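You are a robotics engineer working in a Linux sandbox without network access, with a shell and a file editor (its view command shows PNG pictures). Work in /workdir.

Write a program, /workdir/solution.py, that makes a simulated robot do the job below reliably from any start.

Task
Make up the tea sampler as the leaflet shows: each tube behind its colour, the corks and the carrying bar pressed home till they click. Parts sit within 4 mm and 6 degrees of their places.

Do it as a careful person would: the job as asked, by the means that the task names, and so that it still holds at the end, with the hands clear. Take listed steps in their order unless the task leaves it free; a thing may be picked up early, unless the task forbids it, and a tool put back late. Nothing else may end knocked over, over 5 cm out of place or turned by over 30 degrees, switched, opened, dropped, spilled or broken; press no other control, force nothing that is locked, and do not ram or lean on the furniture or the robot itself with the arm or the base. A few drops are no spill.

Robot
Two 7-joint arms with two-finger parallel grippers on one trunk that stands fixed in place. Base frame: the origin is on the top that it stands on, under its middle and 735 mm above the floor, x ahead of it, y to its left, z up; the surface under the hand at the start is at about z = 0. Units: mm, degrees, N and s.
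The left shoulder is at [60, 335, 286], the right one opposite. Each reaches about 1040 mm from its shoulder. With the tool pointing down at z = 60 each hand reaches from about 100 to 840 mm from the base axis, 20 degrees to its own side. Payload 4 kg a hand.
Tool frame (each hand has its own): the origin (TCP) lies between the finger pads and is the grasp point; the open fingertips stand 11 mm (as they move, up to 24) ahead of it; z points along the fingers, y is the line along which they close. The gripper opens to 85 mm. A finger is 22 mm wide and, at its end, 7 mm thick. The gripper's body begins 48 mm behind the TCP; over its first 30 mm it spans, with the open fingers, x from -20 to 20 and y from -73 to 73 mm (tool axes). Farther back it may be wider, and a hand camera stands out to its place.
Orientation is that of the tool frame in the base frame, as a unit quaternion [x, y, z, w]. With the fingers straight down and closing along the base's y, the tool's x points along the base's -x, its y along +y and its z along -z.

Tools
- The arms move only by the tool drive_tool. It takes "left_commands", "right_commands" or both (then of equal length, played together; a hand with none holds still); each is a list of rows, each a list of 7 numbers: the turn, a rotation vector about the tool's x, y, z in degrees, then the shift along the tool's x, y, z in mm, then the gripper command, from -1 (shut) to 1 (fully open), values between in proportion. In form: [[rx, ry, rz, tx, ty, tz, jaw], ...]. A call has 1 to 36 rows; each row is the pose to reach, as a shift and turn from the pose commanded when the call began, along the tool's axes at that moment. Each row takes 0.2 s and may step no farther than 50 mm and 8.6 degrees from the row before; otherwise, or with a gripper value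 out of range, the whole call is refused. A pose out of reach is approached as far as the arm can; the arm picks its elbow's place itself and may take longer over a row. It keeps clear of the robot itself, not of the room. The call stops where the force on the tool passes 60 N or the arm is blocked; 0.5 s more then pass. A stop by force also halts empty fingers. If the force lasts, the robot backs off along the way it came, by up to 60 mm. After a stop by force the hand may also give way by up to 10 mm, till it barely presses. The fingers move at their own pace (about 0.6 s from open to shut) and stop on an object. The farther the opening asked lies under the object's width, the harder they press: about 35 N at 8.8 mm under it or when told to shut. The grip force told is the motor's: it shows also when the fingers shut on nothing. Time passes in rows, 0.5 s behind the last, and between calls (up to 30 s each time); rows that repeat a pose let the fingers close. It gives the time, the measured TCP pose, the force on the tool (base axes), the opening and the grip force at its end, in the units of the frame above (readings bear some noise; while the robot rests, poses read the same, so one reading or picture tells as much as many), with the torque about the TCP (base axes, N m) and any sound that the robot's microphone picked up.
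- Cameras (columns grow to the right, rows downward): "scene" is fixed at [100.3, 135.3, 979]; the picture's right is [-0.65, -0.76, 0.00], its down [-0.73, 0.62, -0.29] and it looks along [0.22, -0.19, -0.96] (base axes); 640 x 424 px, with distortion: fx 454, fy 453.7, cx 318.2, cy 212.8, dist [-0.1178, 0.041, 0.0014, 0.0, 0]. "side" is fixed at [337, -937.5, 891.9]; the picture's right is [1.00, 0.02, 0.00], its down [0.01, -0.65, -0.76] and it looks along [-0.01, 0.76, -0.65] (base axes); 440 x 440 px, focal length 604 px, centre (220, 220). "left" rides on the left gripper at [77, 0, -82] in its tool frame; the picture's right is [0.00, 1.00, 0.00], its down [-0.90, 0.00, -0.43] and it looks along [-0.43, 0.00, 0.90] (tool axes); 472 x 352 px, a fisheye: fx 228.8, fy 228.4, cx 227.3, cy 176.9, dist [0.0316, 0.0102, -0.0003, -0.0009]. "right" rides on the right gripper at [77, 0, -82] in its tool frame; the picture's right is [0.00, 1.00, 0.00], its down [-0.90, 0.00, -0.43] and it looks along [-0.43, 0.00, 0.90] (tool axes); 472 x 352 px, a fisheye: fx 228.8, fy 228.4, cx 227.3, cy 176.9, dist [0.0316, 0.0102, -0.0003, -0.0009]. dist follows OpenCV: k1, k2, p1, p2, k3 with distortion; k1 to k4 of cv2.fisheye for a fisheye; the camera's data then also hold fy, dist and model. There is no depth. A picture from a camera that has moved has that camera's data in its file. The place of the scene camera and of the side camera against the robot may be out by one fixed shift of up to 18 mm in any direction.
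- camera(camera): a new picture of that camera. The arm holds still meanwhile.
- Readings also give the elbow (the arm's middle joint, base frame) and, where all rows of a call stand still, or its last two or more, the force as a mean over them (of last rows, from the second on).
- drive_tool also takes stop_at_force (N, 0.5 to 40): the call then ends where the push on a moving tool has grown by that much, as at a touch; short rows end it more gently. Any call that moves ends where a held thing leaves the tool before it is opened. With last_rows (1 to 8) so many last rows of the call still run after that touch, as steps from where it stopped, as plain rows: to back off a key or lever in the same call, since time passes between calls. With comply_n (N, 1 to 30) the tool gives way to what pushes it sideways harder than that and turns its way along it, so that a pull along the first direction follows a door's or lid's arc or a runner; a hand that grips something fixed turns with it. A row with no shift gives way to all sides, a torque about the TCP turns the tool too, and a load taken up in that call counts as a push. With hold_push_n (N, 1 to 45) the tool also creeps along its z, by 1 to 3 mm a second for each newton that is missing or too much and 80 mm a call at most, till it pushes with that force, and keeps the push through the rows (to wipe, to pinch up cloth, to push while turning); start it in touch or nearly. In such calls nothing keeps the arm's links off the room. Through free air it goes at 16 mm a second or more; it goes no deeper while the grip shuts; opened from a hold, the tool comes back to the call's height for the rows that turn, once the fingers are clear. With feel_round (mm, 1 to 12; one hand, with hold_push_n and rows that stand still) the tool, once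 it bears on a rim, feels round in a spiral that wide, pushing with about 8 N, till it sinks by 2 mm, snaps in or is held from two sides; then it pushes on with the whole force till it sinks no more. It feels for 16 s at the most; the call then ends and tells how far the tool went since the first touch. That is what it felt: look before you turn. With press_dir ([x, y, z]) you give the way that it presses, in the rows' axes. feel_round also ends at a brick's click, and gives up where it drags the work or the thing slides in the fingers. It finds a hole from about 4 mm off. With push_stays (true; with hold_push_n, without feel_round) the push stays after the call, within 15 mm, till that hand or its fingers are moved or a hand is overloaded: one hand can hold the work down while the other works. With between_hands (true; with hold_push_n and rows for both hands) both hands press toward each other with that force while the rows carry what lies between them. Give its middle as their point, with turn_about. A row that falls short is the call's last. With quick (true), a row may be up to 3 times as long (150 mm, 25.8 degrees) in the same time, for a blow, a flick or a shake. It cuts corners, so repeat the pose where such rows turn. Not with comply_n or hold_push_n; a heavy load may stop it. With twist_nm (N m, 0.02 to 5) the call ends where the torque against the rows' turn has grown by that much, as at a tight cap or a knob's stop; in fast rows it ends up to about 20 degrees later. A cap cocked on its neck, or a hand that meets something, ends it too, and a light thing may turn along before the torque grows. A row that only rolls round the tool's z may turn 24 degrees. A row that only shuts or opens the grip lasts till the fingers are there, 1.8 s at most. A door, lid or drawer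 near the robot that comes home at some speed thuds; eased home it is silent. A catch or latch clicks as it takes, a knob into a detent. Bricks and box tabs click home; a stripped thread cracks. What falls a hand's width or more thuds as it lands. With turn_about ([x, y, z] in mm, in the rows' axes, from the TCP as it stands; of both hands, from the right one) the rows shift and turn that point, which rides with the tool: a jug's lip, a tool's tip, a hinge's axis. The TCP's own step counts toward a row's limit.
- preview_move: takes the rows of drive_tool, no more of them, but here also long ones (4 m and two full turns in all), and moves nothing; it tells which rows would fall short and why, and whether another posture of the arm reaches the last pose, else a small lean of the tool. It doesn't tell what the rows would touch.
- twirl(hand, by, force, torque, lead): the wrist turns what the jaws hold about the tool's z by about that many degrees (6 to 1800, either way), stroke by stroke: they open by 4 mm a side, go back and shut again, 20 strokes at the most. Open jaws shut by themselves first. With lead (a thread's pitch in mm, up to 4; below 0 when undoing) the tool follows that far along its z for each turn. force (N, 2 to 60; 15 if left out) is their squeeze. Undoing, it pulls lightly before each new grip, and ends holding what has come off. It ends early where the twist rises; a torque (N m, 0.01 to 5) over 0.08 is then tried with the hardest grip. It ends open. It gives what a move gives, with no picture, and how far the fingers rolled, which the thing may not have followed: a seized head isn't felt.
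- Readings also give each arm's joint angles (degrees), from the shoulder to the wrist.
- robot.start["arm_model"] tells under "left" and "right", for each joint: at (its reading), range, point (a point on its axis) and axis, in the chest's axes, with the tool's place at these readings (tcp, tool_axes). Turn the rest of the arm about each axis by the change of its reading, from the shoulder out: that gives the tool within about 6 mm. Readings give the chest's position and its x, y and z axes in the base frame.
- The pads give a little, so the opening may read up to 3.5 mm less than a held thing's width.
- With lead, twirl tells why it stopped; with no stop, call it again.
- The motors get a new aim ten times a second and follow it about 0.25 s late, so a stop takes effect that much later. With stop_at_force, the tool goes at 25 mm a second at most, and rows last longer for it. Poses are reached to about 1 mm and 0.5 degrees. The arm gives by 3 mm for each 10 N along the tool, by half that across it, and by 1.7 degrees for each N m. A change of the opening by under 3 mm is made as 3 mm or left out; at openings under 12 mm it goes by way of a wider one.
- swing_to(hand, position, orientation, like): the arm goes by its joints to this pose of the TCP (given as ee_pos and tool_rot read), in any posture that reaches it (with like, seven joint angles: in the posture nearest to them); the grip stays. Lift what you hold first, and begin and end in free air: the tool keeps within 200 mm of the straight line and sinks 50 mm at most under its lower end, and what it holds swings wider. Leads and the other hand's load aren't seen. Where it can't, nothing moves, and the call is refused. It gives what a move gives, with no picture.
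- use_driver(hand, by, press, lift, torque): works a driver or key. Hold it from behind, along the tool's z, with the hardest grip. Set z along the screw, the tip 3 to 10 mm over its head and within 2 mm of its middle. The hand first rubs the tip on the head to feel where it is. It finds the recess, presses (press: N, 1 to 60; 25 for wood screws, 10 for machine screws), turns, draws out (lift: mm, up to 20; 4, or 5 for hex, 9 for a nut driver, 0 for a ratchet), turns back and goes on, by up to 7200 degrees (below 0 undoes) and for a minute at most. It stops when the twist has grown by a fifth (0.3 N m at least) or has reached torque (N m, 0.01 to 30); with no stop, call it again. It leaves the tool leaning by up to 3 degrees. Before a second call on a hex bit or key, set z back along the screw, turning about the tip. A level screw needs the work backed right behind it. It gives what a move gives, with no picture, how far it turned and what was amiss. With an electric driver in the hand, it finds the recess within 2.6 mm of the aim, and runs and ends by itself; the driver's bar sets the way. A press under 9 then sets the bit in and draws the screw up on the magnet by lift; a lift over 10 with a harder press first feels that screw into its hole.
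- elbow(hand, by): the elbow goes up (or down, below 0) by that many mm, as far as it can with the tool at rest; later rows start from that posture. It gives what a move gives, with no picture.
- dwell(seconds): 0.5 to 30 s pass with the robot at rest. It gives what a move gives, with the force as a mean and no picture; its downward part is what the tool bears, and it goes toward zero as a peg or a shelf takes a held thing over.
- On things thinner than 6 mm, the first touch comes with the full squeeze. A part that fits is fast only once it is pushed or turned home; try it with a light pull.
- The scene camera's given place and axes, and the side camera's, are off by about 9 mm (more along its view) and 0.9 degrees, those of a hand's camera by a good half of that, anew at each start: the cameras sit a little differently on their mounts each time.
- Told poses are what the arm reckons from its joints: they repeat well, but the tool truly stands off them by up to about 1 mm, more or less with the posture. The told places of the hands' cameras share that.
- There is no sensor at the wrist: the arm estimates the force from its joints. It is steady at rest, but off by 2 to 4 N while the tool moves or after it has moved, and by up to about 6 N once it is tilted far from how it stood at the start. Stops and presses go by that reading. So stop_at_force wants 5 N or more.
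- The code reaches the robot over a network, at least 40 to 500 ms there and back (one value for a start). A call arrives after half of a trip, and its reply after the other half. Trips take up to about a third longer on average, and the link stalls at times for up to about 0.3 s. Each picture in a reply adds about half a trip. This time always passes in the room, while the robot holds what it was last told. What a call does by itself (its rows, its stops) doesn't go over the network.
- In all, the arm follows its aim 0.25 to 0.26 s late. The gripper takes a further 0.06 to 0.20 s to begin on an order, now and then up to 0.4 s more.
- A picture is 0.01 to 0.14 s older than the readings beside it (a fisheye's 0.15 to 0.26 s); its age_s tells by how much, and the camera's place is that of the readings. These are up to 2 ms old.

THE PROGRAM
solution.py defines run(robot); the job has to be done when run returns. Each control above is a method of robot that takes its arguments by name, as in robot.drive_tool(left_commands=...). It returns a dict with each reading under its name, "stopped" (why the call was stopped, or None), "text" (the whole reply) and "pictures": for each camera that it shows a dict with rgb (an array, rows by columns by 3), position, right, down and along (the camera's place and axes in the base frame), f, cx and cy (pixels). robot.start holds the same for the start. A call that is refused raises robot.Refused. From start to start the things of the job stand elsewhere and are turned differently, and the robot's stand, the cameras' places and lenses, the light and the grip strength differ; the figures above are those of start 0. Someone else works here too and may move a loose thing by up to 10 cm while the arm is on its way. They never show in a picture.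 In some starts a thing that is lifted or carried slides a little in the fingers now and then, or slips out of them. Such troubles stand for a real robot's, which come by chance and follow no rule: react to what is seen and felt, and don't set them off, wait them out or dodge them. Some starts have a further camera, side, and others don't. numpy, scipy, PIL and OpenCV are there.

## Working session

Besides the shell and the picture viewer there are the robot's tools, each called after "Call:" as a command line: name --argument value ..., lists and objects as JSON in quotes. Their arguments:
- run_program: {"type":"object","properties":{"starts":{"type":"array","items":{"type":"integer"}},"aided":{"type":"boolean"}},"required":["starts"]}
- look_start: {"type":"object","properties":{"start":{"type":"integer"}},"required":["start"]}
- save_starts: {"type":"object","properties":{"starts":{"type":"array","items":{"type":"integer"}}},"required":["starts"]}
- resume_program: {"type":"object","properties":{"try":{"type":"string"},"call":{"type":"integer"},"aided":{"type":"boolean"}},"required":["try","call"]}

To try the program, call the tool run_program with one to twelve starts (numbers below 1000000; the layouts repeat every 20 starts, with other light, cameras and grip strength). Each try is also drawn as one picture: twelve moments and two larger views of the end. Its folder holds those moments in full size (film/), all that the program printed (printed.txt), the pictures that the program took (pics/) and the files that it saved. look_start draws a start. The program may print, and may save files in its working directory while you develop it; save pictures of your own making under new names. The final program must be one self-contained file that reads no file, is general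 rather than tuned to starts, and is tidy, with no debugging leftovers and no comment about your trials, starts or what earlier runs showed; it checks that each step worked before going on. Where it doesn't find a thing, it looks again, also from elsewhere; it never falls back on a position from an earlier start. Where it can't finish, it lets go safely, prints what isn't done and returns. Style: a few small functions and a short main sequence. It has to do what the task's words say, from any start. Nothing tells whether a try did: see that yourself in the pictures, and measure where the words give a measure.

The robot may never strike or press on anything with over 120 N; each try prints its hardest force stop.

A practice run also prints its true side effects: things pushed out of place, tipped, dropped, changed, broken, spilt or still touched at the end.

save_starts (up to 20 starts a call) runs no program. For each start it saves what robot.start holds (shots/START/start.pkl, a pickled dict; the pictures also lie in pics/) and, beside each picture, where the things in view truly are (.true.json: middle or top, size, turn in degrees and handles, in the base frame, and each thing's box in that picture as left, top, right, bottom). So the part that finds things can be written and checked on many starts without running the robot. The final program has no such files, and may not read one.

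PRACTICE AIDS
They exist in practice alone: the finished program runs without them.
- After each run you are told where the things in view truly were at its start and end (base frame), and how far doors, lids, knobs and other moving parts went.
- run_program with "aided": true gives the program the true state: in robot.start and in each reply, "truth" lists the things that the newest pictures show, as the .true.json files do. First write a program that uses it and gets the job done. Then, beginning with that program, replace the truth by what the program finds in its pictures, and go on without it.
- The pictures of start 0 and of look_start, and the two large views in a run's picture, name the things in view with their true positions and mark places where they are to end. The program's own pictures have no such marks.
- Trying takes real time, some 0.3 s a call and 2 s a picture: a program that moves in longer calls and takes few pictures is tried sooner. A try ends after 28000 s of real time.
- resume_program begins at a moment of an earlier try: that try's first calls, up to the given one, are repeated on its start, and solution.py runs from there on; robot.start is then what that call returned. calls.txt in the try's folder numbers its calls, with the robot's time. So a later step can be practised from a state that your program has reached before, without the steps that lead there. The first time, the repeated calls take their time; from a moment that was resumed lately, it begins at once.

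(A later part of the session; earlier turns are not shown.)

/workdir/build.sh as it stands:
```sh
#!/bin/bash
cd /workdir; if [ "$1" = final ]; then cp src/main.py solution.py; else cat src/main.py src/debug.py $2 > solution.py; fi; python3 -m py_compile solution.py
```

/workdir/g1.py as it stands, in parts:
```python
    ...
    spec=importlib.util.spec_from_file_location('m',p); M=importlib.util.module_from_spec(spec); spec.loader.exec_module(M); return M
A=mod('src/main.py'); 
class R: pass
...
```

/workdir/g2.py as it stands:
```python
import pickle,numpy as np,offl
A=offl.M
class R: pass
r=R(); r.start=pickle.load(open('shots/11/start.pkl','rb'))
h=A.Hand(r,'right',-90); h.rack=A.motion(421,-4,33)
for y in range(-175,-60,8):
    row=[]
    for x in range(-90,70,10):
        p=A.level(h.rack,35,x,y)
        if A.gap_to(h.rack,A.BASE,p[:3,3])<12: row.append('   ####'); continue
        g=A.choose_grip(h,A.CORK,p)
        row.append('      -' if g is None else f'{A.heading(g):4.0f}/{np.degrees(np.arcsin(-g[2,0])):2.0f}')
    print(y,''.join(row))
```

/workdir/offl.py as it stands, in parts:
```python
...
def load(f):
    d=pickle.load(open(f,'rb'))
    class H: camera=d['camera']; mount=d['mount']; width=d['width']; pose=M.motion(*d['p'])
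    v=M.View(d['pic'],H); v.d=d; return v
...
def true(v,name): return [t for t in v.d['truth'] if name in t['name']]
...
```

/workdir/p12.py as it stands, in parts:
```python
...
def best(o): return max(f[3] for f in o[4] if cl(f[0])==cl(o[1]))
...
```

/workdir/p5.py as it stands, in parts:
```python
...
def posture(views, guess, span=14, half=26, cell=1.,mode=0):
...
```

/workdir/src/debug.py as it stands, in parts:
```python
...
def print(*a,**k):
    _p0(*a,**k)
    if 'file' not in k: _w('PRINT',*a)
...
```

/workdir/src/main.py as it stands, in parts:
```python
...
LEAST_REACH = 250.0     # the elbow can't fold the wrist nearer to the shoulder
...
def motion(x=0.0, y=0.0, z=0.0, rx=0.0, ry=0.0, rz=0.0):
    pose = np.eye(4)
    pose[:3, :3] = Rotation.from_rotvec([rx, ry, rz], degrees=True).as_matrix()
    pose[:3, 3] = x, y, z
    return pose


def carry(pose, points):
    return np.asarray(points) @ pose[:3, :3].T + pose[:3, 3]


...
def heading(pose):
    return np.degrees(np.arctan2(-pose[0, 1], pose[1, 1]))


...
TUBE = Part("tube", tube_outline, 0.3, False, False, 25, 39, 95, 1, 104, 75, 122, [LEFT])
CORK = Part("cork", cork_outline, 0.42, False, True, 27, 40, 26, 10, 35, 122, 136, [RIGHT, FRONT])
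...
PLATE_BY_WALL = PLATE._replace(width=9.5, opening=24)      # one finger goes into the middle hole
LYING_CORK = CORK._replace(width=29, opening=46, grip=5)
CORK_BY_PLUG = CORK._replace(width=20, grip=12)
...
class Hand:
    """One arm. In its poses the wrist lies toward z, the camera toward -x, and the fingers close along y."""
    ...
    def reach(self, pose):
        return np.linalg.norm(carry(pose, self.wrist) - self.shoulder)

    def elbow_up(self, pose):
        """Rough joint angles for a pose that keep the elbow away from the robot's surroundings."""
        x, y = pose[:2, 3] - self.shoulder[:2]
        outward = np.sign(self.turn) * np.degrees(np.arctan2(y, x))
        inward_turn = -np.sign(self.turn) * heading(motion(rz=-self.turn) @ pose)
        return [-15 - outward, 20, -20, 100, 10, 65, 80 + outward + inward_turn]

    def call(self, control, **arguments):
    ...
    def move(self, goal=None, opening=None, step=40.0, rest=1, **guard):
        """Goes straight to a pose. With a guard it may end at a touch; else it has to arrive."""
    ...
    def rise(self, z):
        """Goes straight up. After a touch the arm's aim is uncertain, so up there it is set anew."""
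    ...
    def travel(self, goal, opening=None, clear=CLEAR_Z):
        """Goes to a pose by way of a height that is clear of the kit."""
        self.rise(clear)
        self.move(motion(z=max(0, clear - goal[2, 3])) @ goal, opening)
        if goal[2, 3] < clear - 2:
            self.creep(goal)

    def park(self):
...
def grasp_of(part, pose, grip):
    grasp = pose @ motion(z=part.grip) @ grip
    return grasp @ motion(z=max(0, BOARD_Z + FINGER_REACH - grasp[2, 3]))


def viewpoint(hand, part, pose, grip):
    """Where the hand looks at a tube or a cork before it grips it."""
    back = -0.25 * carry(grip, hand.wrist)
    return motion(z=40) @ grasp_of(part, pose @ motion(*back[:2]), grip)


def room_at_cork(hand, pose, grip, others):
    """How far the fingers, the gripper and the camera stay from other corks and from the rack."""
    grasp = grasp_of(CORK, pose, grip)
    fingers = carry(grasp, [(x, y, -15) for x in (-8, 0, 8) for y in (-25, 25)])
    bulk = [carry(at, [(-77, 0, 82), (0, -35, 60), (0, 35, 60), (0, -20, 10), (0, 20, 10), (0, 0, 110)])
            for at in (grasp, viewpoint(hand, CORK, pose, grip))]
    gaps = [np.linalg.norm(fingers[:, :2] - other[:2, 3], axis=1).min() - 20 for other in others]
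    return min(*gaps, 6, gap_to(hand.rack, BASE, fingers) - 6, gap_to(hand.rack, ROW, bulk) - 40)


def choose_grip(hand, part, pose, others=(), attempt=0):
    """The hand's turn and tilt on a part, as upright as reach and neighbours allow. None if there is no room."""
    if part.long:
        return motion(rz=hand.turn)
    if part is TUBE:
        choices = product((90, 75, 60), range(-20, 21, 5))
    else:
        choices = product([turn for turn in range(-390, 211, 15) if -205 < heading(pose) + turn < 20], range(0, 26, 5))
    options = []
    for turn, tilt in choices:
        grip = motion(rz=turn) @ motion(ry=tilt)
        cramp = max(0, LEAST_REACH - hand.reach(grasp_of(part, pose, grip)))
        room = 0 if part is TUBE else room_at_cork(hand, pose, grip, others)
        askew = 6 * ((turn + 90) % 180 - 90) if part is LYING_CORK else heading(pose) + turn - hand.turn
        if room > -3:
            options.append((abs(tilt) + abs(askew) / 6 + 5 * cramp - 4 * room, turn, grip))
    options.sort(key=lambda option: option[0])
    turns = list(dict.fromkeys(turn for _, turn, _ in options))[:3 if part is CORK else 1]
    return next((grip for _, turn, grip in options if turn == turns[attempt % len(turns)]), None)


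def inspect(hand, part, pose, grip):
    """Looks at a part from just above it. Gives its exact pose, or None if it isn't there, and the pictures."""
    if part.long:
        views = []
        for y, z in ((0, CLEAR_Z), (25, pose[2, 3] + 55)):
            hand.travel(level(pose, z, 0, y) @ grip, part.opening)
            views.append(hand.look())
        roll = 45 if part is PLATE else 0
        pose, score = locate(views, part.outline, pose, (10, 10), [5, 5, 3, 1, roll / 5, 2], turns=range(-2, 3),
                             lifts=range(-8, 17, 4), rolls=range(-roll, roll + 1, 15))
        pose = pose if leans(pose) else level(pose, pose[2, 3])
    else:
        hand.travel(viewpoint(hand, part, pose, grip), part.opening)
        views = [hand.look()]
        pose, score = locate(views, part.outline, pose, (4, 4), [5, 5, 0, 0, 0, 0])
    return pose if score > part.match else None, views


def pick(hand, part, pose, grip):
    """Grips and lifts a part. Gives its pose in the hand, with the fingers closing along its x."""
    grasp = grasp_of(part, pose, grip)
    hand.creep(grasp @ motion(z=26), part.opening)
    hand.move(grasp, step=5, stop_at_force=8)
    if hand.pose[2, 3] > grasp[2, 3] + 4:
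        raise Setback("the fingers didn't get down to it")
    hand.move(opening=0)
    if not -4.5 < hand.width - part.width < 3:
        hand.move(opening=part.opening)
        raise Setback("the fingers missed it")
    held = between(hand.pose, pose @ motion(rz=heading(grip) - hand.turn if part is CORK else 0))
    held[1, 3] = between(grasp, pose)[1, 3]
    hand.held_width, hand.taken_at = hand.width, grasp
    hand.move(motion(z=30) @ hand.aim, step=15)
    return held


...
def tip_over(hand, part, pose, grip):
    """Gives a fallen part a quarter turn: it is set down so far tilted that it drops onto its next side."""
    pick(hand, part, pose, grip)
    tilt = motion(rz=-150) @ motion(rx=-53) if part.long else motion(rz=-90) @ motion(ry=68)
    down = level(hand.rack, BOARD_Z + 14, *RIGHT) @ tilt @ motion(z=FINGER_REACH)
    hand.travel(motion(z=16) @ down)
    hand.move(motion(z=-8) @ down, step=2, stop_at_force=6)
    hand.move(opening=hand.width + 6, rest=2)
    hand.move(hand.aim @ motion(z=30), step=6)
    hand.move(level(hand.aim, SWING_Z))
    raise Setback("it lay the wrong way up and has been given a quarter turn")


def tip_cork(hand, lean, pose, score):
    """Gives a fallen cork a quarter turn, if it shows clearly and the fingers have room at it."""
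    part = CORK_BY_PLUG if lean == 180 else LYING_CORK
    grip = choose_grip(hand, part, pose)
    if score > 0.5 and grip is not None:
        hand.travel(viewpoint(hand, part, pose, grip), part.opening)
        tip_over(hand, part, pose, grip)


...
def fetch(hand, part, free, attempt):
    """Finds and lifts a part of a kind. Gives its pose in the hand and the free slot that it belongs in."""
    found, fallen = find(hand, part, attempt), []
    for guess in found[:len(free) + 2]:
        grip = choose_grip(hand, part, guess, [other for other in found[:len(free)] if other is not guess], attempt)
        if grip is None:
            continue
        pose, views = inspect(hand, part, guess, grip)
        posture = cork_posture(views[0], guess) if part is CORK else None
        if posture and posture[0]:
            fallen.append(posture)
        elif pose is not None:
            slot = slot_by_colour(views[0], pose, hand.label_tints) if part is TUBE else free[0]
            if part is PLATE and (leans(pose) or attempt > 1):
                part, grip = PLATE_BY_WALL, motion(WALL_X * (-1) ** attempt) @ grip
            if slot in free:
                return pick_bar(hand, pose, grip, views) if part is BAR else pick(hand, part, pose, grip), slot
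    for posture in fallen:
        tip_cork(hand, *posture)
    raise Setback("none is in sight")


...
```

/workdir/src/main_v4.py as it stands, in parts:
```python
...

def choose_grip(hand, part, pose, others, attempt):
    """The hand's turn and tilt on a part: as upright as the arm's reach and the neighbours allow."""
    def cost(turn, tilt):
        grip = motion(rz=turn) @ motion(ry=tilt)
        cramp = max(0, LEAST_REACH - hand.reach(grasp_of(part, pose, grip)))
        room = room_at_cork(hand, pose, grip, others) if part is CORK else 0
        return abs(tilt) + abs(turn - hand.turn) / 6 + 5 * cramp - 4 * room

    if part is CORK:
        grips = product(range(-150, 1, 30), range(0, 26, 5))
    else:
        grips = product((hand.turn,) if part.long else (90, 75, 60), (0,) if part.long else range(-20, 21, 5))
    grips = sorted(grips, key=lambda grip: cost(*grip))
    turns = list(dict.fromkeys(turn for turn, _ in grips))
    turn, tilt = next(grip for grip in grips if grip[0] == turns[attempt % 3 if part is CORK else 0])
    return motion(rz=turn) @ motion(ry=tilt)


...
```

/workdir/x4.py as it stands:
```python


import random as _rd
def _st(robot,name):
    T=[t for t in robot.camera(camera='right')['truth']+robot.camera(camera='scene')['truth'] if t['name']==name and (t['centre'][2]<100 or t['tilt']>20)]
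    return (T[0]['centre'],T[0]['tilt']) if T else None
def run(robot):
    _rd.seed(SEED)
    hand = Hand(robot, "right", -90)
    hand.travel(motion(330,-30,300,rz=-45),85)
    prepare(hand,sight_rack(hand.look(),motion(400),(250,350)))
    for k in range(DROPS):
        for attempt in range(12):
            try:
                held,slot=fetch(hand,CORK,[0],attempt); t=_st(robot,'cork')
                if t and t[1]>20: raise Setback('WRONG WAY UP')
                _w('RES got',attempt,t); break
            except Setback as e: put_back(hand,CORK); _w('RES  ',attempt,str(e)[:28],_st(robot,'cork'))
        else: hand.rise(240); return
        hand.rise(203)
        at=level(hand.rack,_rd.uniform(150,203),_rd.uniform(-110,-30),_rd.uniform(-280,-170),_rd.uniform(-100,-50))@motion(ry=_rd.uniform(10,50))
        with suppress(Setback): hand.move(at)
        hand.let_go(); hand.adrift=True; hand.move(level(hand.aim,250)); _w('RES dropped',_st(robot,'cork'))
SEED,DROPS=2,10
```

```bash
cd /workdir && grep "RES\|cork_posture\|touch\|short" runs/036_start136/log.txt | cut -c1-170
```

```text
    cork_posture lean 0 [ 301.88 -424.77   -0.06] score 0.63 TRUE cork d [ 0.88 -0.77  0.  ] yaw -90.0 tilt 0
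RES got 0 ([301.0, -424.0, 53.0], 1)
RES dropped ([377.0, -424.0, 23.0], 94)
    cork_posture lean 94 [ 377.78 -423.95 -105.06] score 0.65 TRUE cork d [ 0.78  0.05 -3.  ] yaw 24.0 tilt 94
#51 562.6 r tip_over  {'stop_at_force': 6} [340.7, -389.5, 30.3] F [1.8, 3.7, 1.4] w 26.4 39.4 el [ 198 -702  425] j -69 71 -26 102 -17 66 152 ['stopped in row 13 (right 
RES   0 it lay the wrong way up and  ([341.0, -379.0, 22.0], 0)
    cork_posture lean 0 [ 342.48 -379.17   -0.06] score 0.55 TRUE cork d [ 1.48 -0.17  0.  ] yaw -83.0 tilt 0
RES got 1 ([341.0, -379.0, 52.0], 1)
RES dropped ([382.0, -376.0, 22.0], 180)
    cork_posture lean 180 [ 383.39 -375.71   -0.06] score 0.66 TRUE cork d [1.39 0.29 0.  ] yaw 138.0 tilt 180
#93 638.8 r tip_over  {'stop_at_force': 6} [340.4, -389.4, 34.7] F [1.4, 2.8, 0.3] w 20.4 40.1 el [ 207 -696  434] j -67 70 -24 102 -20 67 154 ['stopped in row 10 (right 
RES   0 it lay the wrong way up and  ([341.0, -371.0, 22.0], 94)
    cork_posture lean 94 [ 342.84 -369.72  -75.06] score 0.67 TRUE cork d [ 1.84  1.28 -7.  ] yaw -172.0 tilt 94
    cork_posture lean 71 [ 238.51 -212.25  179.94] score 0.39 TRUE carrying bar d [  -2.49 -108.25    1.  ] yaw -90.0 tilt 0
#123 700.9 r tip_over  {'stop_at_force': 6} [340.7, -389.3, 30.9] F [2.0, 1.7, -0.9] w 26.4 39.8 el [ 230 -682  441] j -63 69 -18 102 -24 69 159 ['stopped in row 12 (righ
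RES   1 it lay the wrong way up and  ([340.0, -380.0, 22.0], 0)
    cork_posture lean 0 [ 341.58 -380.26   -0.06] score 0.69 TRUE cork d [ 1.58 -0.26  0.  ] yaw -136.0 tilt 0
RES got 2 ([340.0, -380.0, 53.0], 1)
RES dropped ([320.0, -368.0, 22.0], 180)
    cork_posture lean 180 [ 321.14 -366.94   -0.06] score 0.63 TRUE cork d [1.14 1.06 0.  ] yaw 97.0 tilt 180
    cork_posture lean 71 [ 315.31 -213.19   89.94] score 0.37 TRUE carrying bar d [  74.31 -109.19    1.  ] yaw -90.0 tilt 0
#169 789.3 r tip_over  {'stop_at_force': 6} [340.9, -389.2, 35.1] F [2.3, 2.9, 1.0] w 20.0 39.3 el [ 217 -689  440] j -66 69 -22 102 -21 68 156 ['stopped in row 10 (right
RES   0 it lay the wrong way up and  ([340.0, -425.0, 224.0], 135)
    cork_posture lean 71 [ 352.21 -348.23 -105.06] score 0.68 TRUE cork d [ 1.21  0.77 -9.  ] yaw -46.0 tilt 71
    cork_posture lean 71 [ 239.06 -212.    179.94] score 0.41 TRUE carrying bar d [  -1.94 -108.      1.  ] yaw -90.0 tilt 0
    cork_posture lean 71 [ 319.72 -203.14   89.94] score 0.30 TRUE carrying bar d [ 78.72 -99.14   1.  ] yaw -90.0 tilt 0
#203 863.0 r tip_over  {'stop_at_force': 6} [340.8, -388.9, 30.0] F [2.1, 3.2, 0.6] w 26.8 39.8 el [ 191 -706  422] j -70 72 -28 102 -16 66 150 ['stopped in row 13 (right
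RES   1 it lay the wrong way up and  ([340.0, -373.0, 22.0], 0)
    cork_posture lean 0 [ 341.04 -374.26   -0.06] score 0.60 TRUE cork d [ 1.04 -1.26  0.  ] yaw -59.0 tilt 0
RES got 2 ([340.0, -373.0, 52.0], 1)
RES dropped ([382.0, -285.0, 23.0], 94)
    cork_posture lean 94 [ 382.03 -284.21  -90.06] score 0.51 TRUE cork d [ 0.03  0.79 -7.  ] yaw 10.0 tilt 94
    cork_posture lean 71 [ 318.81 -213.19   89.94] score 0.37 TRUE cork d [-63.19  71.81  -7.  ] yaw 10.0 tilt 94
#249 950.8 r tip_over  {'stop_at_force': 6} [340.5, -389.3, 31.4] F [0.7, 3.3, 0.6] w 26.8 39.4 el [ 198 -702  427] j -69 71 -26 102 -18 66 152 ['stopped in row 12 (right
RES   0 it lay the wrong way up and  ([339.0, -380.0, 22.0], 0)
    cork_posture lean 0 [ 338.93 -379.61   -0.06] score 0.58 TRUE cork d [-0.07  0.39  0.  ] yaw -39.0 tilt 0
RES got 1 ([339.0, -380.0, 52.0], 1)
RES dropped ([311.0, -315.0, 22.0], 0)
    cork_posture lean 0 [ 311.35 -315.68   -0.06] score 0.67 TRUE cork d [ 0.35 -0.68  0.  ] yaw -50.0 tilt 0
RES got 0 ([312.0, -315.0, 52.0], 1)
RES dropped ([383.0, -254.0, 22.0], 74)
    cork_posture lean 71 [ 380.3  -269.36   89.94] score 0.45 TRUE cork d [ -2.7  -15.36  -5.  ] yaw 1.0 tilt 74
    cork_posture lean 71 [ 319.31 -213.74   89.94] score 0.37 TRUE cork d [-63.69  40.26  -5.  ] yaw 1.0 tilt 74
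RES   0 none is in sight ([383.0, -254.0, 22.0], 74)
    cork_posture lean 71 [ 383.61 -254.51   89.94] score 0.47 TRUE cork d [ 0.61 -0.51 -5.  ] yaw 1.0 tilt 74
    cork_posture lean 94 [ 258.29 -233.38  -90.06] score 0.38 TRUE cork d [-124.71   20.62   -5.  ] yaw 1.0 tilt 74
RES   1 none is in sight ([383.0, -254.0, 22.0], 74)
    cork_posture lean 0 [330.04   4.95  -0.06] score 0.35 TRUE green tea tube d [-90.96  22.95 -87.  ] yaw -90.0 tilt 0
RES   2 none is in sight ([383.0, -254.0, 22.0], 74)
    cork_posture lean 71 [ 383.51 -254.51   89.94] score 0.47 TRUE cork d [ 0.51 -0.51 -5.  ] yaw 1.0 tilt 74
    cork_posture lean 71 [306.04   1.97  89.94] score 0.29 TRUE carrying bar d [ 65.04 105.97   1.  ] yaw -90.0 tilt 0
RES   3 none is in sight ([383.0, -254.0, 22.0], 74)
    cork_posture lean 71 [ 383.71 -254.51   89.94] score 0.48 TRUE cork d [ 0.71 -0.51 -5.  ] yaw 1.0 tilt 74
    cork_posture lean 71 [ 238.07 -201.    179.94] score 0.36 TRUE carrying bar d [ -2.93 -97.     1.  ] yaw -90.0 tilt 0
RES   4 none is in sight ([383.0, -254.0, 22.0], 74)
    cork_posture lean 0 [330.49   6.05  -0.06] score 0.35 TRUE green tea tube d [-90.51  24.05 -87.  ] yaw -90.0 tilt 0
    cork_posture lean 71 [408.39  48.81  89.94] score 0.42 TRUE green tea tube d [-12.61  66.81 -87.  ] yaw -90.0 tilt 0
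RES   5 none is in sight ([383.0, -254.0, 22.0], 74)
    cork_posture lean 71 [ 384.62 -254.06   89.94] score 0.58 TRUE cork d [ 1.62 -0.06 -5.  ] yaw 1.0 tilt 74
    cork_posture lean 71 [ 323.7  -218.7    89.94] score 0.34 TRUE cork d [-59.3  35.3  -5. ] yaw 1.0 tilt 74
RES   6 none is in sight ([383.0, -254.0, 22.0], 74)
    cork_posture lean 71 [ 379.85 -269.26   89.94] score 0.45 TRUE cork d [ -3.15 -15.26  -5.  ] yaw 1.0 tilt 74
    cork_posture lean 71 [308.98  -3.88  89.94] score 0.34 TRUE carrying bar d [ 67.98 100.12   1.  ] yaw -90.0 tilt 0
RES   7 none is in sight ([383.0, -254.0, 22.0], 74)
    cork_posture lean 71 [407.84  48.81  89.94] score 0.32 TRUE green tea tube d [-13.16  66.81 -87.  ] yaw -90.0 tilt 0
    cork_posture lean 0 [329.59   4.95  -0.06] score 0.36 TRUE green tea tube d [-91.41  22.95 -87.  ] yaw -90.0 tilt 0
RES   8 none is in sight ([383.0, -254.0, 22.0], 74)
    cork_posture lean 71 [ 383.06 -254.51   89.94] score 0.50 TRUE cork d [ 0.06 -0.51 -5.  ] yaw 1.0 tilt 74
    cork_posture lean 71 [ 322.67 -203.74   89.94] score 0.33 TRUE cork d [-60.33  50.26  -5.  ] yaw 1.0 tilt 74
RES   9 none is in sight ([383.0, -254.0, 22.0], 74)
    cork_posture lean 71 [ 383.61 -254.41   89.94] score 0.50 TRUE cork d [ 0.61 -0.41 -5.  ] yaw 1.0 tilt 74
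    cork_posture lean 71 [ 255.56 -213.37  179.94] score 0.36 TRUE carrying bar d [  14.56 -109.37    1.  ] yaw -90.0 tilt 0
RES   10 none is in sight ([383.0, -254.0, 22.0], 74)
    cork_posture lean 94 [404.02  75.22  -0.06] score 0.40 TRUE green tea tube d [-16.98  93.22 -87.  ] yaw -90.0 tilt 0
    cork_posture lean 0 [327.39   5.4   -0.06] score 0.39 TRUE green tea tube d [-93.61  23.4  -87.  ] yaw -90.0 tilt 0
RES   11 none is in sight ([383.0, -254.0, 22.0], 74)
```

```bash
cd /workdir && python3 - <<'EOF'
s=open('src/main.py').read()
def rep(a,b):
    global s
    assert a in s,a
    s=s.replace(a,b)
rep('''    def elbow_up(self, pose):''','''    def twist(self, pose):
        """How far the wrist is turned inward from its usual heading. It can go farther outward than inward."""
        return (np.sign(self.turn) * (self.turn - heading(pose)) + 215) % 360 - 215

    def elbow_up(self, pose):''')
rep('''        inward_turn = -np.sign(self.turn) * heading(motion(rz=-self.turn) @ pose)
        return [-15 - outward, 20, -20, 100, 10, 65, 80 + outward + inward_turn]
''','''        return [-15 - outward, 20, -20, 100, 10, 65, 80 + outward + self.twist(pose)]
''')
rep('''        self.rise(clear)
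        self.move(motion(z=max(0, clear - goal[2, 3])) @ goal, opening)
''','''        self.rise(clear)
        if abs(self.twist(goal) - self.twist(self.aim)) > 170:
            self.move(motion(*self.aim[:3, 3], rz=self.turn))
        self.move(motion(z=max(0, clear - goal[2, 3])) @ goal, opening)
''')
rep(s[s.index('def choose_grip'):s.index('def inspect')],'''def choose_grip(hand, part, pose, others=(), attempt=0):
    """The hand's turn and tilt on a part, as upright as reach and neighbours allow. None if there is no room."""
    if part.long:
        return motion(rz=hand.turn)
    options = []
    for turn, tilt in product((90, 75, 60) if part is TUBE else range(-180, 180, 15), range(-20, 26, 5)):
        grip = motion(rz=turn) @ motion(ry=tilt)
        twist = hand.twist(pose @ grip)
        cramp = max(0, LEAST_REACH - hand.reach(grasp_of(part, pose, grip)))
        room = 0 if part is TUBE else room_at_cork(hand, pose, grip, others)
        askew = abs(turn) / 2 if part is LYING_CORK else abs(twist) / 6
        if room > -3 and -200 < twist < 110:
            options.append((abs(tilt) + askew + 5 * cramp - 4 * room, turn, grip))
    options.sort(key=lambda option: option[0])
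    turns = list(dict.fromkeys(turn for _, turn, _ in options))[:3 if part is CORK else 1]
    return next((grip for _, turn, grip in options if turn == turns[attempt % len(turns)]), None)


''')
rep("hand.move(opening=hand.width + 6, rest=2)","hand.move(opening=hand.width + (6 if part.long else 12), rest=2)")
rep('''    if score > 0.5 and grip is not None:''','''    if score > 0.46 and grip is not None:''')
rep('''    for posture in fallen:
        tip_cork(hand, *posture)
''','''    if fallen:
        tip_cork(hand, *max(fallen, key=lambda posture: posture[2]))
''')
open('src/main.py','w').write(s)
EOF
python3 g1.py | cut -c1-200; python3 g2.py | head -7
cat > g3.py <<'EOF'
import pickle,glob,json,numpy as np,importlib.util,sys
def mod(p):
    spec=importlib.util.spec_from_file_location('m',p); M=importlib.util.module_from_spec(spec); spec.loader.exec_module(M); return M
A=mod('src/main_v4.py'); B=mod('src/main.py')
class R: pass
for st in range(20):
    r=R(); r.start=pickle.load(open(f'shots/{st}/start.pkl','rb'))
    T={}
    for f in glob.glob(f'shots/{st}/pics/*.true.json'):
        d=json.load(open(f)); d=d if isinstance(d,list) else d.get('things',d)
        for t in d: T[(t['name'],tuple(t['centre']))]=t
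    tubes=[t['centre'] for t in T.values() if 'tube' in t['name']]
    out=[]
    for c in tubes:
        G=[M.choose_grip(M.Hand(r,'left',90),M.TUBE,M.motion(c[0],c[1],104)) for M in(A,B)]
        out.append((round(A.heading(G[1])),round(np.degrees(np.arcsin(-G[1][2,0]))),bool(np.allclose(*G))))
    print(st,out)
EOF
python3 g3.py
```

```text
0 [([-124, -187], -90, 0, 6, 288), ([-120, -320], -90, 0, 6, 254), ([-120, -260], -90, 0, 6, 263), ([-40, -290], -90, 0, 6, 334), ([-40, -230], -90, 0, 6, 346)]
1 [([-120, -320], -90, 0, 6, 259), ([-120, -260], -90, 0, 6, 279), ([-106, -192], -90, 0, 6, 326), ([-40, -290], -90, 0, 6, 342), ([-40, -230], -90, 0, 6, 363)]
2 [([-126, -305], -90, -5, 6, 252), ([-120, -260], -90, 0, 6, 263), ([-120, -200], -90, 0, 6, 285), ([-40, -290], -90, 0, 6, 333), ([-40, -230], -90, 0, 6, 346)]
3 [([-120, -320], -90, 0, 6, 253), ([-106, -251], -90, 0, 6, 278), ([-102, -189], -90, 0, 6, 305), ([-40, -290], -90, 0, 6, 333), ([-40, -230], -90, 0, 6, 345)]
4 [([-120, -320], -90, 0, 6, 255), ([-120, -260], -90, 0, 6, 264), ([-116, -209], -90, 0, 6, 285), ([-45, -219], -90, 0, 6, 345), ([-40, -290], -90, 0, 6, 334)]
5 [([-138, -315], -90, -5, 6, 253), ([-129, -206], -90, 0, 6, 300), ([-120, -260], -90, 0, 6, 280), ([-40, -290], -90, 0, 6, 343), ([-40, -230], -90, 0, 6, 363)]
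6 [([-120, -320], -90, 0, 6, 251), ([-120, -200], -90, 0, 6, 257), ([-105, -262], -90, 0, 6, 261), ([-43, -241], -90, 0, 6, 323), ([-40, -290], -90, 0, 6, 324)]
7 [([-120, -320], -90, 0, 6, 254), ([-118, -183], -90, 0, 6, 295), ([-101, -253], -90, 0, 6, 283), ([-40, -290], -90, 0, 6, 334), ([-40, -230], -90, 0, 6, 347)]
8 [([-120, -320], -120, -10, 6, 251), ([-120, -260], -90, -5, 6, 251), ([-120, -200], -90, 0, 6, 272), ([-40, -290], -90, 0, 6, 294), ([-40, -230], -90, 0, 6, 318)]
9 [([-120, -320], -120, -10, 6, 252), ([-120, -200], -90, 0, 6, 272), ([-112, -260], -90, -5, 6, 257), ([-40, -230], -90, 0, 6, 318), ([-30, -281], -90, 0, 6, 306)]
10 [([-120, -320], -90, 0, 6, 264), ([-120, -260], -90, 5, 6, 253), ([-120, -200], -90, -5, 6, 251), ([-40, -290], -90, 0, 6, 330), ([-40, -230], -90, 0, 6, 323)]
11 [([-135, -190], -90, -5, 6, 254), ([-120, -320], -150, -10, 6, 252), ([-120, -260], -105, -10, 6, 250), ([-40, -290], -90, 0, 6, 286), ([-40, -230], -90, 0, 6, 300)]
12 [([-133, -304], -105, -5, 6, 253), ([-120, -260], -90, 0, 6, 263), ([-120, -200], -90, 0, 6, 285), ([-40, -290], -90, 0, 6, 334), ([-40, -230], -90, 0, 6, 346)]
13 [([-139, -322], -120, -5, 6, 251), ([-120, -260], -90, 0, 6, 264), ([-120, -200], -90, 0, 6, 285), ([-56, -285], -90, 0, 6, 319), ([-40, -230], -90, 0, 6, 347)]
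14 [([-130, -193], -90, 0, 6, 260), ([-120, -320], -90, 0, 6, 257), ([-120, -260], -90, 0, 6, 255), ([-40, -290], -90, 0, 6, 332), ([-40, -230], -90, 0, 6, 336)]
15 [([-120, -260], -90, 0, 6, 263), ([-120, -200], -90, 0, 6, 285), ([-115, -333], -90, 0, 6, 258), ([-40, -290], -90, 0, 6, 334), ([-40, -230], -90, 0, 6, 346)]
16 [([-124, -212], -105, -5, 6, 251), ([-120, -320], -90, 0, 6, 264), ([-120, -260], -90, 5, 6, 254), ([-40, -290], -90, 0, 6, 330), ([-40, -230], -90, 0, 6, 324)]
17 [([-120, -260], -90, 0, 6, 249), ([-120, -200], -90, 0, 6, 261), ([-102, -338], -90, 0, 6, 272), ([-33, -302], -90, 0, 6, 334), ([-24, -228], -75, 0, 6, 346)]
18 [([-120, -260], -90, 0, 6, 263), ([-120, -200], -90, 0, 6, 285), ([-110, -330], -90, 0, 6, 263), ([-40, -230], -90, 0, 6, 346), ([-31, -292], -90, 0, 6, 342)]
19 [([-132, -220], -105, -5, 6, 254), ([-120, -320], -90, 0, 6, 251), ([-120, -260], -105, -5, 6, 256), ([-40, -230], -90, 0, 6, 327), ([-34, -280], -90, 0, 6, 330)]
-175  -90/-0 -90/-0 -90/-0 -90/-0 -90/-0 -75/-0 -75/-0-150/-0 -60/-0 120/-0-120/-0 -30/-0-105/-0-105/-0 -90/-0 -90/-0
-167  -90/-0 -90/-0 -90/-0 -90/-0 -90/-0 -90/-0 -75/-0 -75/-0-135/-0 105/-0 -45/-0 120/-0 120/-0 150/-0 -90/-0 -90/-0
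-159  -90/-0 -90/-0 -90/-0 -90/-0 -90/-0 -90/-0  75/-0  75/-0  90/-0 105/-0 105/-0 105/-0 120/-0 135/-0 -90/-0 -90/-0
-151  -90/-0-105/-0-105/-0 -90/-0  75/-0  75/-0      -      -      -      -      - 105/-0 120/-0 135/-0 165/-0-180/-0
-143  -90/-0 -15/-0  -0/-0-105/-0   ####   ####   ####   ####   ####   ####   ####   ####   ####   #### 165/-0-180/-0
-135  -90/-0 -15/-0  -0/-0   ####   ####   ####   ####   ####   ####   ####   ####   ####   ####   #### 165/-0-180/-0
-127  -90/-0 -15/-0  -0/-0   ####   ####   ####   ####   ####   ####   ####   ####   ####   ####   #### 165/-0-180/-0Traceback (most recent call last):
  File "/workdir/g3.py", line 15, in <module>
    G=[M.choose_grip(M.Hand(r,'left',90),M.TUBE,M.motion(c[0],c[1],104)) for M in(A,B)]
       ~~~~~~~~~~~~~^^^^^^^^^^^^^^^^^^^^^^^^^^^^^^^^^^^^^^^^^^^^^^^^^^^^
TypeError: choose_grip() missing 2 required positional arguments: 'others' and 'attempt'
```

```bash
cd /workdir && python3 - <<'EOF'
s=open('src/main.py').read()
def rep(a,b):
    global s
    assert a in s,a
    s=s.replace(a,b)
rep('''    options = []
    for turn, tilt in product((90, 75, 60) if part is TUBE else range(-180, 180, 15), range(-20, 26, 5)):
''','''    turns, tilts = ((90, 75, 60), range(-20, 21, 5)) if part is TUBE else (range(-180, 180, 15), range(0, 26, 5))
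    options = []
    for turn, tilt in product(turns, tilts):
''')
rep('''    turns = list(dict.fromkeys(turn for _, turn, _ in options))[:3 if part is CORK else 1]
    return next((grip for _, turn, grip in options if turn == turns[attempt % len(turns)]), None)
''','''    best = list(dict.fromkeys(turn for _, turn, _ in options))[:3 if part is CORK else 1]
    return next((grip for _, turn, grip in options if turn == best[attempt % len(best)]), None)
''')
open('src/main.py','w').write(s)
EOF
sed -i "s/M.motion(c\[0\],c\[1\],104))/M.motion(c[0],c[1],104),[],0)/" g3.py; python3 g3.py | grep -c False; python3 g3.py | sed -n '1p;9p;11p'; python3 g1.py | sed -n '9,14p' | cut -c1-200; python3 g2.py | head -6; sed -i 's/SEED,DROPS=2,10/SEED,DROPS=2,14/' x4.py; ./build.sh dev x4.py
```

```text
0
0 [(90, 0, True), (90, 0, True), (90, 0, True), (90, 0, True), (90, 0, True)]
8 [(90, -5, True), (60, 10, True), (90, 0, True), (90, -20, True), (90, 0, True)]
10 [(90, 0, True), (90, 0, True), (90, 0, True), (90, 0, True), (90, 0, True)]
8 [([-120, -320], -45, 15, 6, 254), ([-120, -260], -45, 10, 6, 252), ([-120, -200], -90, 0, 6, 272), ([-40, -290], -90, 0, 6, 294), ([-40, -230], -90, 0, 6, 318)]
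9 [([-120, -320], -45, 15, 6, 255), ([-120, -200], -90, 0, 6, 272), ([-112, -260], -45, 5, 6, 250), ([-40, -230], -90, 0, 6, 318), ([-30, -281], -90, 0, 6, 306)]
10 [([-120, -320], -90, 0, 6, 264), ([-120, -260], -90, 5, 6, 253), ([-120, -200], -75, 5, 6, 252), ([-40, -290], -90, 0, 6, 330), ([-40, -230], -90, 0, 6, 323)]
11 [([-135, -190], -15, 5, 6, 254), ([-120, -320], -30, 10, 6, 250), ([-120, -260], -30, 10, 6, 253), ([-40, -290], -90, 0, 6, 286), ([-40, -230], -90, 0, 6, 300)]
12 [([-133, -304], -75, 10, 6, 255), ([-120, -260], -90, 0, 6, 263), ([-120, -200], -90, 0, 6, 285), ([-40, -290], -90, 0, 6, 334), ([-40, -230], -90, 0, 6, 346)]
13 [([-139, -322], -75, 10, 6, 252), ([-120, -260], -90, 0, 6, 264), ([-120, -200], -90, 0, 6, 285), ([-56, -285], -90, 0, 6, 319), ([-40, -230], -90, 0, 6, 347)]
-175  -90/-0 -90/-0 -90/-0 -90/-0 -90/-0 -75/-0 -75/-0-150/-0 -60/-0 120/-0-120/-0 -30/-0-105/-0-105/-0 -90/-0 -90/-0
-167  -90/-0 -90/-0 -90/-0 -90/-0 -90/-0 -90/-0 -75/-0 -75/-0-135/-0 105/-0 -45/-0 120/-0 120/-0 150/-0 -90/-0 -90/-0
-159  -90/-0 -90/-0 -90/-0 -90/-0 -90/-0 -90/-0  75/-0  75/-0  90/-0 105/-0 105/-0 105/-0 120/-0 135/-0 -90/-0 -90/-0
-151  -90/-0-105/-0-105/-0 -90/-0  75/-0  75/-0      -      -      -      -      - 105/-0 120/-0 135/-0 165/-0-180/-0
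-143  -90/-0 -15/-0  -0/-0-105/-0   ####   ####   ####   ####   ####   ####   ####   ####   ####   #### 165/-0-180/-0
-135  -90/-0 -15/-0  -0/-0   ####   ####   ####   ####   ####   ####   ####   ####   ####   ####   #### 165/-0-180/-0
```

Call:
resume_program --try "028_start136" --call 289 --aided true

```text
start 136: the program ran to its end; ended at 1508 s after 591 calls; force stops 0; side effects: none; picture: runs/037_start136/film.png
truly, at the start (base frame, mm): hole plate middle [311.0, -104.0, 21.0], turned -90.0 degrees; green tea tube middle [291.0, 96.0, 57.0], turned -90.0 degrees; yellow tea tube middle [291.0, 216.0, 57.0], turned -90.0 degrees; red tea tube middle [391.0, 126.0, 57.0], turned -90.0 degrees; blue tea tube middle [291.0, 156.0, 57.0], turned -90.0 degrees; white tea tube middle [391.0, 186.0, 57.0], turned -90.0 degrees; cork middle [297.0, -316.0, 22.0], turned 103.0 degrees; cork middle [301.0, -364.0, 22.0], turned -90.0 degrees; cork middle [301.0, -424.0, 22.0], turned -90.0 degrees; cork middle [381.0, -334.0, 22.0], turned -90.0 degrees; cork middle [381.0, -394.0, 22.0], turned -90.0 degrees; carrying bar middle [241.0, -104.0, 26.0], turned -90.0 degrees; sampler rack middle [413.0, -104.0, 79.0], turned -90.0 degrees; sampler work board middle [351.0, -104.0, 16.0], turned -90.0 degrees; sampler leaflet middle [616.0, -224.0, 133.0], turned -90.0 degrees
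truly, at the end (base frame, mm): hole plate middle [421.0, -104.0, 71.0], turned -90.0 degrees; green tea tube middle [421.0, -18.0, 75.0], turned -90.0 degrees; yellow tea tube middle [422.0, -60.0, 75.0], turned -90.0 degrees; red tea tube middle [422.0, -103.0, 75.0], turned -90.0 degrees; blue tea tube middle [422.0, -146.0, 75.0], turned -90.0 degrees; white tea tube middle [421.0, -190.0, 75.0], turned -90.0 degrees; cork middle [421.0, -190.0, 123.0], turned 73.0 degrees; cork middle [422.0, -60.0, 123.0], turned -90.0 degrees; cork middle [354.0, -200.0, 22.0], turned 12.0 degrees; cork middle [422.0, -146.0, 123.0], turned -90.0 degrees; cork middle [422.0, -103.0, 123.0], turned -90.0 degrees; carrying bar middle [241.0, -104.0, 26.0], turned -90.0 degrees; sampler rack middle [413.0, -104.0, 79.0], turned -90.0 degrees; sampler work board middle [351.0, -104.0, 16.0], turned -90.0 degrees; sampler leaflet middle [616.0, -224.0, 133.0], turned -90.0 degrees
```

```bash
cd /workdir && grep "RES\|cork_posture.*TRUE cork\|touch\|short" runs/037_start136/log.txt | grep -v "tip_over" | cut -c1-170
```

```text
    cork_posture lean 0 [ 301.48 -423.85   -0.12] score 0.61 TRUE cork d [0.48 0.15 0.  ] yaw -90.0 tilt 0
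RES got 0 ([301.0, -424.0, 53.0], 1)
RES dropped ([380.0, -403.0, 22.0], 180)
    cork_posture lean 180 [ 381.23 -401.87   -0.12] score 0.72 TRUE cork d [1.23 1.13 0.  ] yaw 74.0 tilt 180
RES   0 it lay the wrong way up and  ([337.0, -375.0, 22.0], 71)
    cork_posture lean 71 [ 338.19 -373.98 -105.12] score 0.77 TRUE cork d [ 1.19  1.02 -5.  ] yaw -75.0 tilt 71
RES   1 it lay the wrong way up and  ([340.0, -373.0, 22.0], 0)
    cork_posture lean 0 [ 342.14 -374.04   -0.12] score 0.68 TRUE cork d [ 2.14 -1.04  0.  ] yaw -78.0 tilt 0
RES got 2 ([341.0, -374.0, 52.0], 1)
RES dropped ([360.0, -347.0, 22.0], 71)
    cork_posture lean 71 [ 361.8  -347.33  104.88] score 0.51 TRUE cork d [ 1.8  -0.33 -9.  ] yaw -12.0 tilt 71
RES   0 it lay the wrong way up and  ([338.0, -374.0, 22.0], 0)
    cork_posture lean 0 [ 338.94 -373.93   -0.12] score 0.66 TRUE cork d [0.94 0.07 0.  ] yaw 132.0 tilt 0
RES got 1 ([339.0, -374.0, 53.0], 1)
RES dropped ([320.0, -337.0, 23.0], 94)
    cork_posture lean 94 [ 320.47 -335.79   89.88] score 0.68 TRUE cork d [ 0.47  1.21 -7.  ] yaw -171.0 tilt 94
RES   0 it lay the wrong way up and  ([341.0, -380.0, 22.0], 0)
    cork_posture lean 0 [ 341.38 -379.94   -0.12] score 0.63 TRUE cork d [0.38 0.06 0.  ] yaw -47.0 tilt 0
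RES got 1 ([341.0, -380.0, 52.0], 0)
RES dropped ([376.0, -286.0, 23.0], 94)
    cork_posture lean 94 [ 376.78 -285.56  -75.12] score 0.62 TRUE cork d [ 0.78  0.44 -5.  ] yaw 27.0 tilt 94
    cork_posture lean 71 [ 315.14 -212.93   89.88] score 0.37 TRUE cork d [-60.86  73.07  -5.  ] yaw 27.0 tilt 94
RES   0 it lay the wrong way up and  ([340.0, -379.0, 22.0], 0)
    cork_posture lean 0 [ 339.48 -378.38   -0.12] score 0.56 TRUE cork d [-0.52  0.62  0.  ] yaw -77.0 tilt 0
RES got 1 ([340.0, -379.0, 52.0], 0)
RES dropped ([309.0, -297.0, 22.0], 71)
    cork_posture lean 71 [ 308.71 -295.57  -90.12] score 0.70 TRUE cork d [-0.29  1.43 -5.  ] yaw -108.0 tilt 71
    cork_posture lean 71 [ 311.29 -212.92   89.88] score 0.37 TRUE cork d [ 2.29 84.08 -5.  ] yaw -108.0 tilt 71
RES   0 it lay the wrong way up and  ([341.0, -373.0, 22.0], 0)
    cork_posture lean 0 [ 342.14 -372.94   -0.12] score 0.57 TRUE cork d [1.14 0.06 0.  ] yaw -94.0 tilt 0
RES got 1 ([341.0, -373.0, 53.0], 0)
RES dropped ([354.0, -200.0, 22.0], 71)
RES   0 none is in sight ([354.0, -200.0, 22.0], 71)
    cork_posture lean 71 [ 353.72 -198.02  -60.12] score 0.63 TRUE cork d [-0.28  1.98 -9.  ] yaw 12.0 tilt 71
#311 1071.2 r pick  {'stop_at_force': 8} [357.7, -198.3, 63.4] F [0.7, -1.0, -0.2] w 45.6 0.1 el [ 315 -361  619] j -5 38 -37 118 26 42 132 ['stopped in row 2 (right hand
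RES   1 the fingers didn't get down  ([354.0, -200.0, 22.0], 71)
    cork_posture lean 71 [ 353.07 -198.56  -60.12] score 0.61 TRUE cork d [-0.93  1.44 -9.  ] yaw 12.0 tilt 71
#333 1116.8 r pick  {'stop_at_force': 8} [354.9, -198.4, 57.4] F [0.7, -0.9, 0.7] w 45.6 0.2 el [ 284 -314  642] j 6 32 -22 124 19 31 138 ['stopped in row 4 (right hand):
RES   2 the fingers didn't get down  ([354.0, -200.0, 22.0], 71)
    cork_posture lean 71 [ 353.07 -198.01  -60.12] score 0.57 TRUE cork d [-0.93  1.99 -9.  ] yaw 12.0 tilt 71
    cork_posture lean 71 [ 303.12 -195.91   89.88] score 0.31 TRUE cork d [-50.88   4.09  -9.  ] yaw 12.0 tilt 71
#355 1160.5 r pick  {'stop_at_force': 8} [355.5, -197.3, 57.3] F [1.4, -0.2, 0.7] w 46.0 0.1 el [ 280 -306  644] j 8 32 -20 124 16 31 141 ['stopped in row 5 (right hand):
RES   3 the fingers didn't get down  ([354.0, -200.0, 22.0], 71)
    cork_posture lean 71 [ 353.62 -198.11  -60.12] score 0.65 TRUE cork d [-0.38  1.89 -9.  ] yaw 12.0 tilt 71
#377 1201.5 r pick  {'stop_at_force': 8} [358.6, -197.6, 62.7] F [1.3, -0.9, -0.2] w 46.0 0.2 el [ 297 -322  634] j 3 35 -24 119 15 39 143 ['stopped in row 3 (right hand)
RES   4 the fingers didn't get down  ([354.0, -200.0, 22.0], 71)
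    cork_posture lean 71 [ 353.52 -198.56  -60.12] score 0.61 TRUE cork d [-0.48  1.44 -9.  ] yaw 12.0 tilt 71
#399 1246.1 r pick  {'stop_at_force': 8} [355.6, -198.2, 57.1] F [0.6, 0.8, 0.9] w 46.8 0.2 el [ 282 -312  643] j 6 32 -21 124 18 30 139 ['stopped in row 5 (right hand): 
RES   5 the fingers didn't get down  ([354.0, -200.0, 22.0], 71)
    cork_posture lean 71 [ 353.62 -198.11  -60.12] score 0.59 TRUE cork d [-0.38  1.89 -9.  ] yaw 12.0 tilt 71
#421 1291.3 r pick  {'stop_at_force': 8} [358.5, -198.4, 62.7] F [0.2, 0.4, 1.1] w 46.4 0.0 el [ 296 -321  634] j 4 34 -23 119 14 39 144 ['stopped in row 3 (right hand): 
RES   6 the fingers didn't get down  ([354.0, -200.0, 22.0], 71)
    cork_posture lean 71 [ 353.62 -198.01  -60.12] score 0.62 TRUE cork d [-0.38  1.99 -9.  ] yaw 12.0 tilt 71
    cork_posture lean 94 [ 252.5  -232.5   -90.12] score 0.39 TRUE cork d [-101.5  -32.5   -9. ] yaw 12.0 tilt 71
    cork_posture lean 71 [ 303.87 -198.26   89.88] score 0.40 TRUE cork d [-50.13   1.74  -9.  ] yaw 12.0 tilt 71
#447 1342.8 r pick  {'stop_at_force': 8} [358.3, -197.9, 62.8] F [0.7, -0.3, -0.1] w 46.4 0.0 el [ 304 -338  629] j -0 36 -29 118 20 40 138 ['stopped in row 3 (right hand
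RES   7 the fingers didn't get down  ([354.0, -200.0, 22.0], 71)
    cork_posture lean 94 [ 350.55 -181.91  -90.12] score 0.46 TRUE cork d [-3.45 18.09 -9.  ] yaw 12.0 tilt 71
RES   8 none is in sight ([354.0, -200.0, 22.0], 71)
    cork_posture lean 71 [ 354.17 -198.12  -60.12] score 0.59 TRUE cork d [ 0.17  1.88 -9.  ] yaw 12.0 tilt 71
#481 1406.7 r pick  {'stop_at_force': 8} [358.9, -197.8, 63.1] F [0.6, -1.3, 2.0] w 46.0 0.0 el [ 291 -309  637] j 7 34 -19 118 11 39 147 ['stopped in row 3 (right hand):
RES   9 the fingers didn't get down  ([354.0, -200.0, 22.0], 71)
    cork_posture lean 71 [ 354.17 -198.57  -60.12] score 0.65 TRUE cork d [ 0.17  1.43 -9.  ] yaw 12.0 tilt 71
    cork_posture lean 94 [ 250.07 -222.74   -0.12] score 0.42 TRUE cork d [-103.93  -22.74   -9.  ] yaw 12.0 tilt 71
    cork_posture lean 71 [ 304.97 -197.81   89.88] score 0.39 TRUE cork d [-49.03   2.19  -9.  ] yaw 12.0 tilt 71
#507 1457.9 r pick  {'stop_at_force': 8} [358.5, -198.5, 63.0] F [0.4, -1.1, -0.2] w 45.6 0.1 el [ 306 -344  627] j -2 36 -31 118 21 41 137 ['stopped in row 3 (right hand
RES   10 the fingers didn't get down  ([354.0, -200.0, 22.0], 71)
    cork_posture lean 71 [ 353.52 -198.56  -60.12] score 0.57 TRUE cork d [-0.48  1.44 -9.  ] yaw 12.0 tilt 71
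#529 1504.9 r pick  {'stop_at_force': 8} [355.5, -198.0, 57.2] F [1.2, 0.4, 1.5] w 46.4 0.0 el [ 280 -308  644] j 7 32 -20 124 16 31 141 ['stopped in row 5 (right hand): 
RES   11 the fingers didn't get down  ([354.0, -200.0, 22.0], 71)
```

```bash
cd /workdir && python3 - <<'EOF'
s=open('src/main.py').read()
def rep(a,b):
    global s
    assert a in s,a
    s=s.replace(a,b)
rep('''def room_at_cork(hand, pose, grip, others):''','''def room_at_cork(hand, part, pose, grip, others):''')
rep('''    grasp = grasp_of(CORK, pose, grip)
    fingers = carry(grasp, [(x, y, -15) for x in (-8, 0, 8) for y in (-25, 25)])
''','''    grasp = grasp_of(part, pose, grip)
    fingers = carry(grasp, [(x, side * (part.opening / 2 + 5), -15) for x in (-8, 0, 8) for side in (-1, 1)])
''')
rep("viewpoint(hand, CORK, pose, grip))]","viewpoint(hand, part, pose, grip))]")
rep("room_at_cork(hand, pose, grip, others)\n        askew","room_at_cork(hand, part, pose, grip, others)\n        askew")
rep("[:3 if part is CORK else 1]","[:1 if part is TUBE else 3]")
rep("def tip_cork(hand, lean, pose, score):","def tip_cork(hand, attempt, lean, pose, score):")
rep("grip = choose_grip(hand, part, pose)\n","grip = choose_grip(hand, part, pose, [], attempt)\n")
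rep("tip_cork(hand, *max(","tip_cork(hand, attempt, *max(")
rep("def choose_grip(hand, part, pose, others=(), attempt=0):","def choose_grip(hand, part, pose, others, attempt):")
rep("width=29, opening=46, grip=5","opening=43, grip=5")
open('src/main.py','w').write(s)
EOF
sed -i 's/SEED,DROPS=2,14/SEED,DROPS=3,14/' x4.py; ./build.sh dev x4.py; grep -n "^#30[0-9] \|^#29[0-9] " runs/037_start136/log.txt | cut -c1-80 | head -8; grep -n "RES dropped" runs/037_start136/log.txt | tail -1; tail -5 runs/037_start136/calls.txt | cut -c1-100; sed -n 284,292p runs/037_start136/calls.txt | cut -c1-100
```

```text
401:#290 1032.0 r find   [410.5, -368.0, 240.1] F [1.1, 1.3, 1.7] w 85.2 0.1 el 
402:#291 PIC 062_r_find
405:#292 1034.4 r find   [380.1, -418.3, 260.2] F [1.3, 0.4, -1.7] w 85.2 0.2 el
406:#293 PIC 063_r_find
407:#294 1036.5 r find   [380.0, -418.2, 259.9] F [0.9, 0.8, -1.5] w 85.2 0.1 el
408:#295 PIC 064_r_find
410:#296 1038.9 r find   [350.4, -152.7, 259.9] F [1.6, 0.8, -0.5] w 85.2 0.1 el
411:#297 PIC 065_r_find
397:RES dropped ([354.0, -200.0, 22.0], 71)
876 1504.9 s drive_tool
877 1505.0 s camera
878 1505.1 s camera
879 1506.9 s drive_tool
880 1507.9 s swing_to
284 469.2 s drive_tool
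285 471.1 s swing_to
286 472.2 s drive_tool
287 472.3 s camera
288 474.8 s drive_tool
289 474.9 s camera
290 476.2 s swing_to
291 478.8 s drive_tool
292 478.9 s camera
```

```bash
cd /workdir && grep " 10[23][0-9]\.[0-9] s" runs/037_start136/calls.txt | head
```

```text
603 1020.8 s drive_tool
604 1020.9 s camera
605 1021.0 s camera
606 1022.6 s drive_tool
607 1024.0 s drive_tool
608 1025.4 s drive_tool
609 1026.5 s drive_tool
610 1026.6 s camera
611 1026.7 s camera
612 1027.8 s swing_to
```

Call:
resume_program --try "037_start136" --call 611 --aided true

```text
start 136: the program crashed; ended at 1027 s after 0 calls; force stops 0; side effects: none; picture: runs/038_start136/film.png
truly, at the start (base frame, mm): hole plate middle [311.0, -104.0, 21.0], turned -90.0 degrees; green tea tube middle [291.0, 96.0, 57.0], turned -90.0 degrees; yellow tea tube middle [291.0, 216.0, 57.0], turned -90.0 degrees; red tea tube middle [391.0, 126.0, 57.0], turned -90.0 degrees; blue tea tube middle [291.0, 156.0, 57.0], turned -90.0 degrees; white tea tube middle [391.0, 186.0, 57.0], turned -90.0 degrees; cork middle [297.0, -316.0, 22.0], turned 103.0 degrees; cork middle [301.0, -364.0, 22.0], turned -90.0 degrees; cork middle [301.0, -424.0, 22.0], turned -90.0 degrees; cork middle [381.0, -334.0, 22.0], turned -90.0 degrees; cork middle [381.0, -394.0, 22.0], turned -90.0 degrees; carrying bar middle [241.0, -104.0, 26.0], turned -90.0 degrees; sampler rack middle [413.0, -104.0, 79.0], turned -90.0 degrees; sampler work board middle [351.0, -104.0, 16.0], turned -90.0 degrees; sampler leaflet middle [616.0, -224.0, 133.0], turned -90.0 degrees
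truly, at the end (base frame, mm): hole plate middle [422.0, -104.0, 71.0], turned -90.0 degrees; green tea tube middle [421.0, -18.0, 75.0], turned -90.0 degrees; yellow tea tube middle [422.0, -60.0, 75.0], turned -90.0 degrees; red tea tube middle [422.0, -103.0, 75.0], turned -90.0 degrees; blue tea tube middle [422.0, -146.0, 75.0], turned -90.0 degrees; white tea tube middle [421.0, -190.0, 75.0], turned -90.0 degrees; cork middle [421.0, -190.0, 123.0], turned 74.0 degrees; cork middle [422.0, -60.0, 123.0], turned -90.0 degrees; cork middle [354.0, -200.0, 22.0], turned 12.0 degrees; cork middle [422.0, -146.0, 123.0], turned -90.0 degrees; cork middle [422.0, -103.0, 123.0], turned -90.0 degrees; carrying bar middle [241.0, -104.0, 26.0], turned -90.0 degrees; sampler rack middle [413.0, -104.0, 79.0], turned -90.0 degrees; sampler leaflet middle [616.0, -224.0, 133.0], turned -90.0 degrees; sampler work board middle [351.0, -104.0, 16.0], turned -90.0 degrees
Traceback (most recent call last):
  File "solution.py", line 897, in run
    hand = Hand(robot, "right", -90)
  File "solution.py", line 323, in __init__
    self.camera = between(self.pose, camera_pose(robot.start["pictures"][side]))
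                                                 ~~~~~~~~~~~~~~~~~~~~~~~^^^^^^
KeyError: 'right'
```

```bash
cd /workdir && grep "RES\|touch\|short" runs/038_start136/log.txt | grep -v "tip_over" | cut -c1-170
```

```text
(no output)
```

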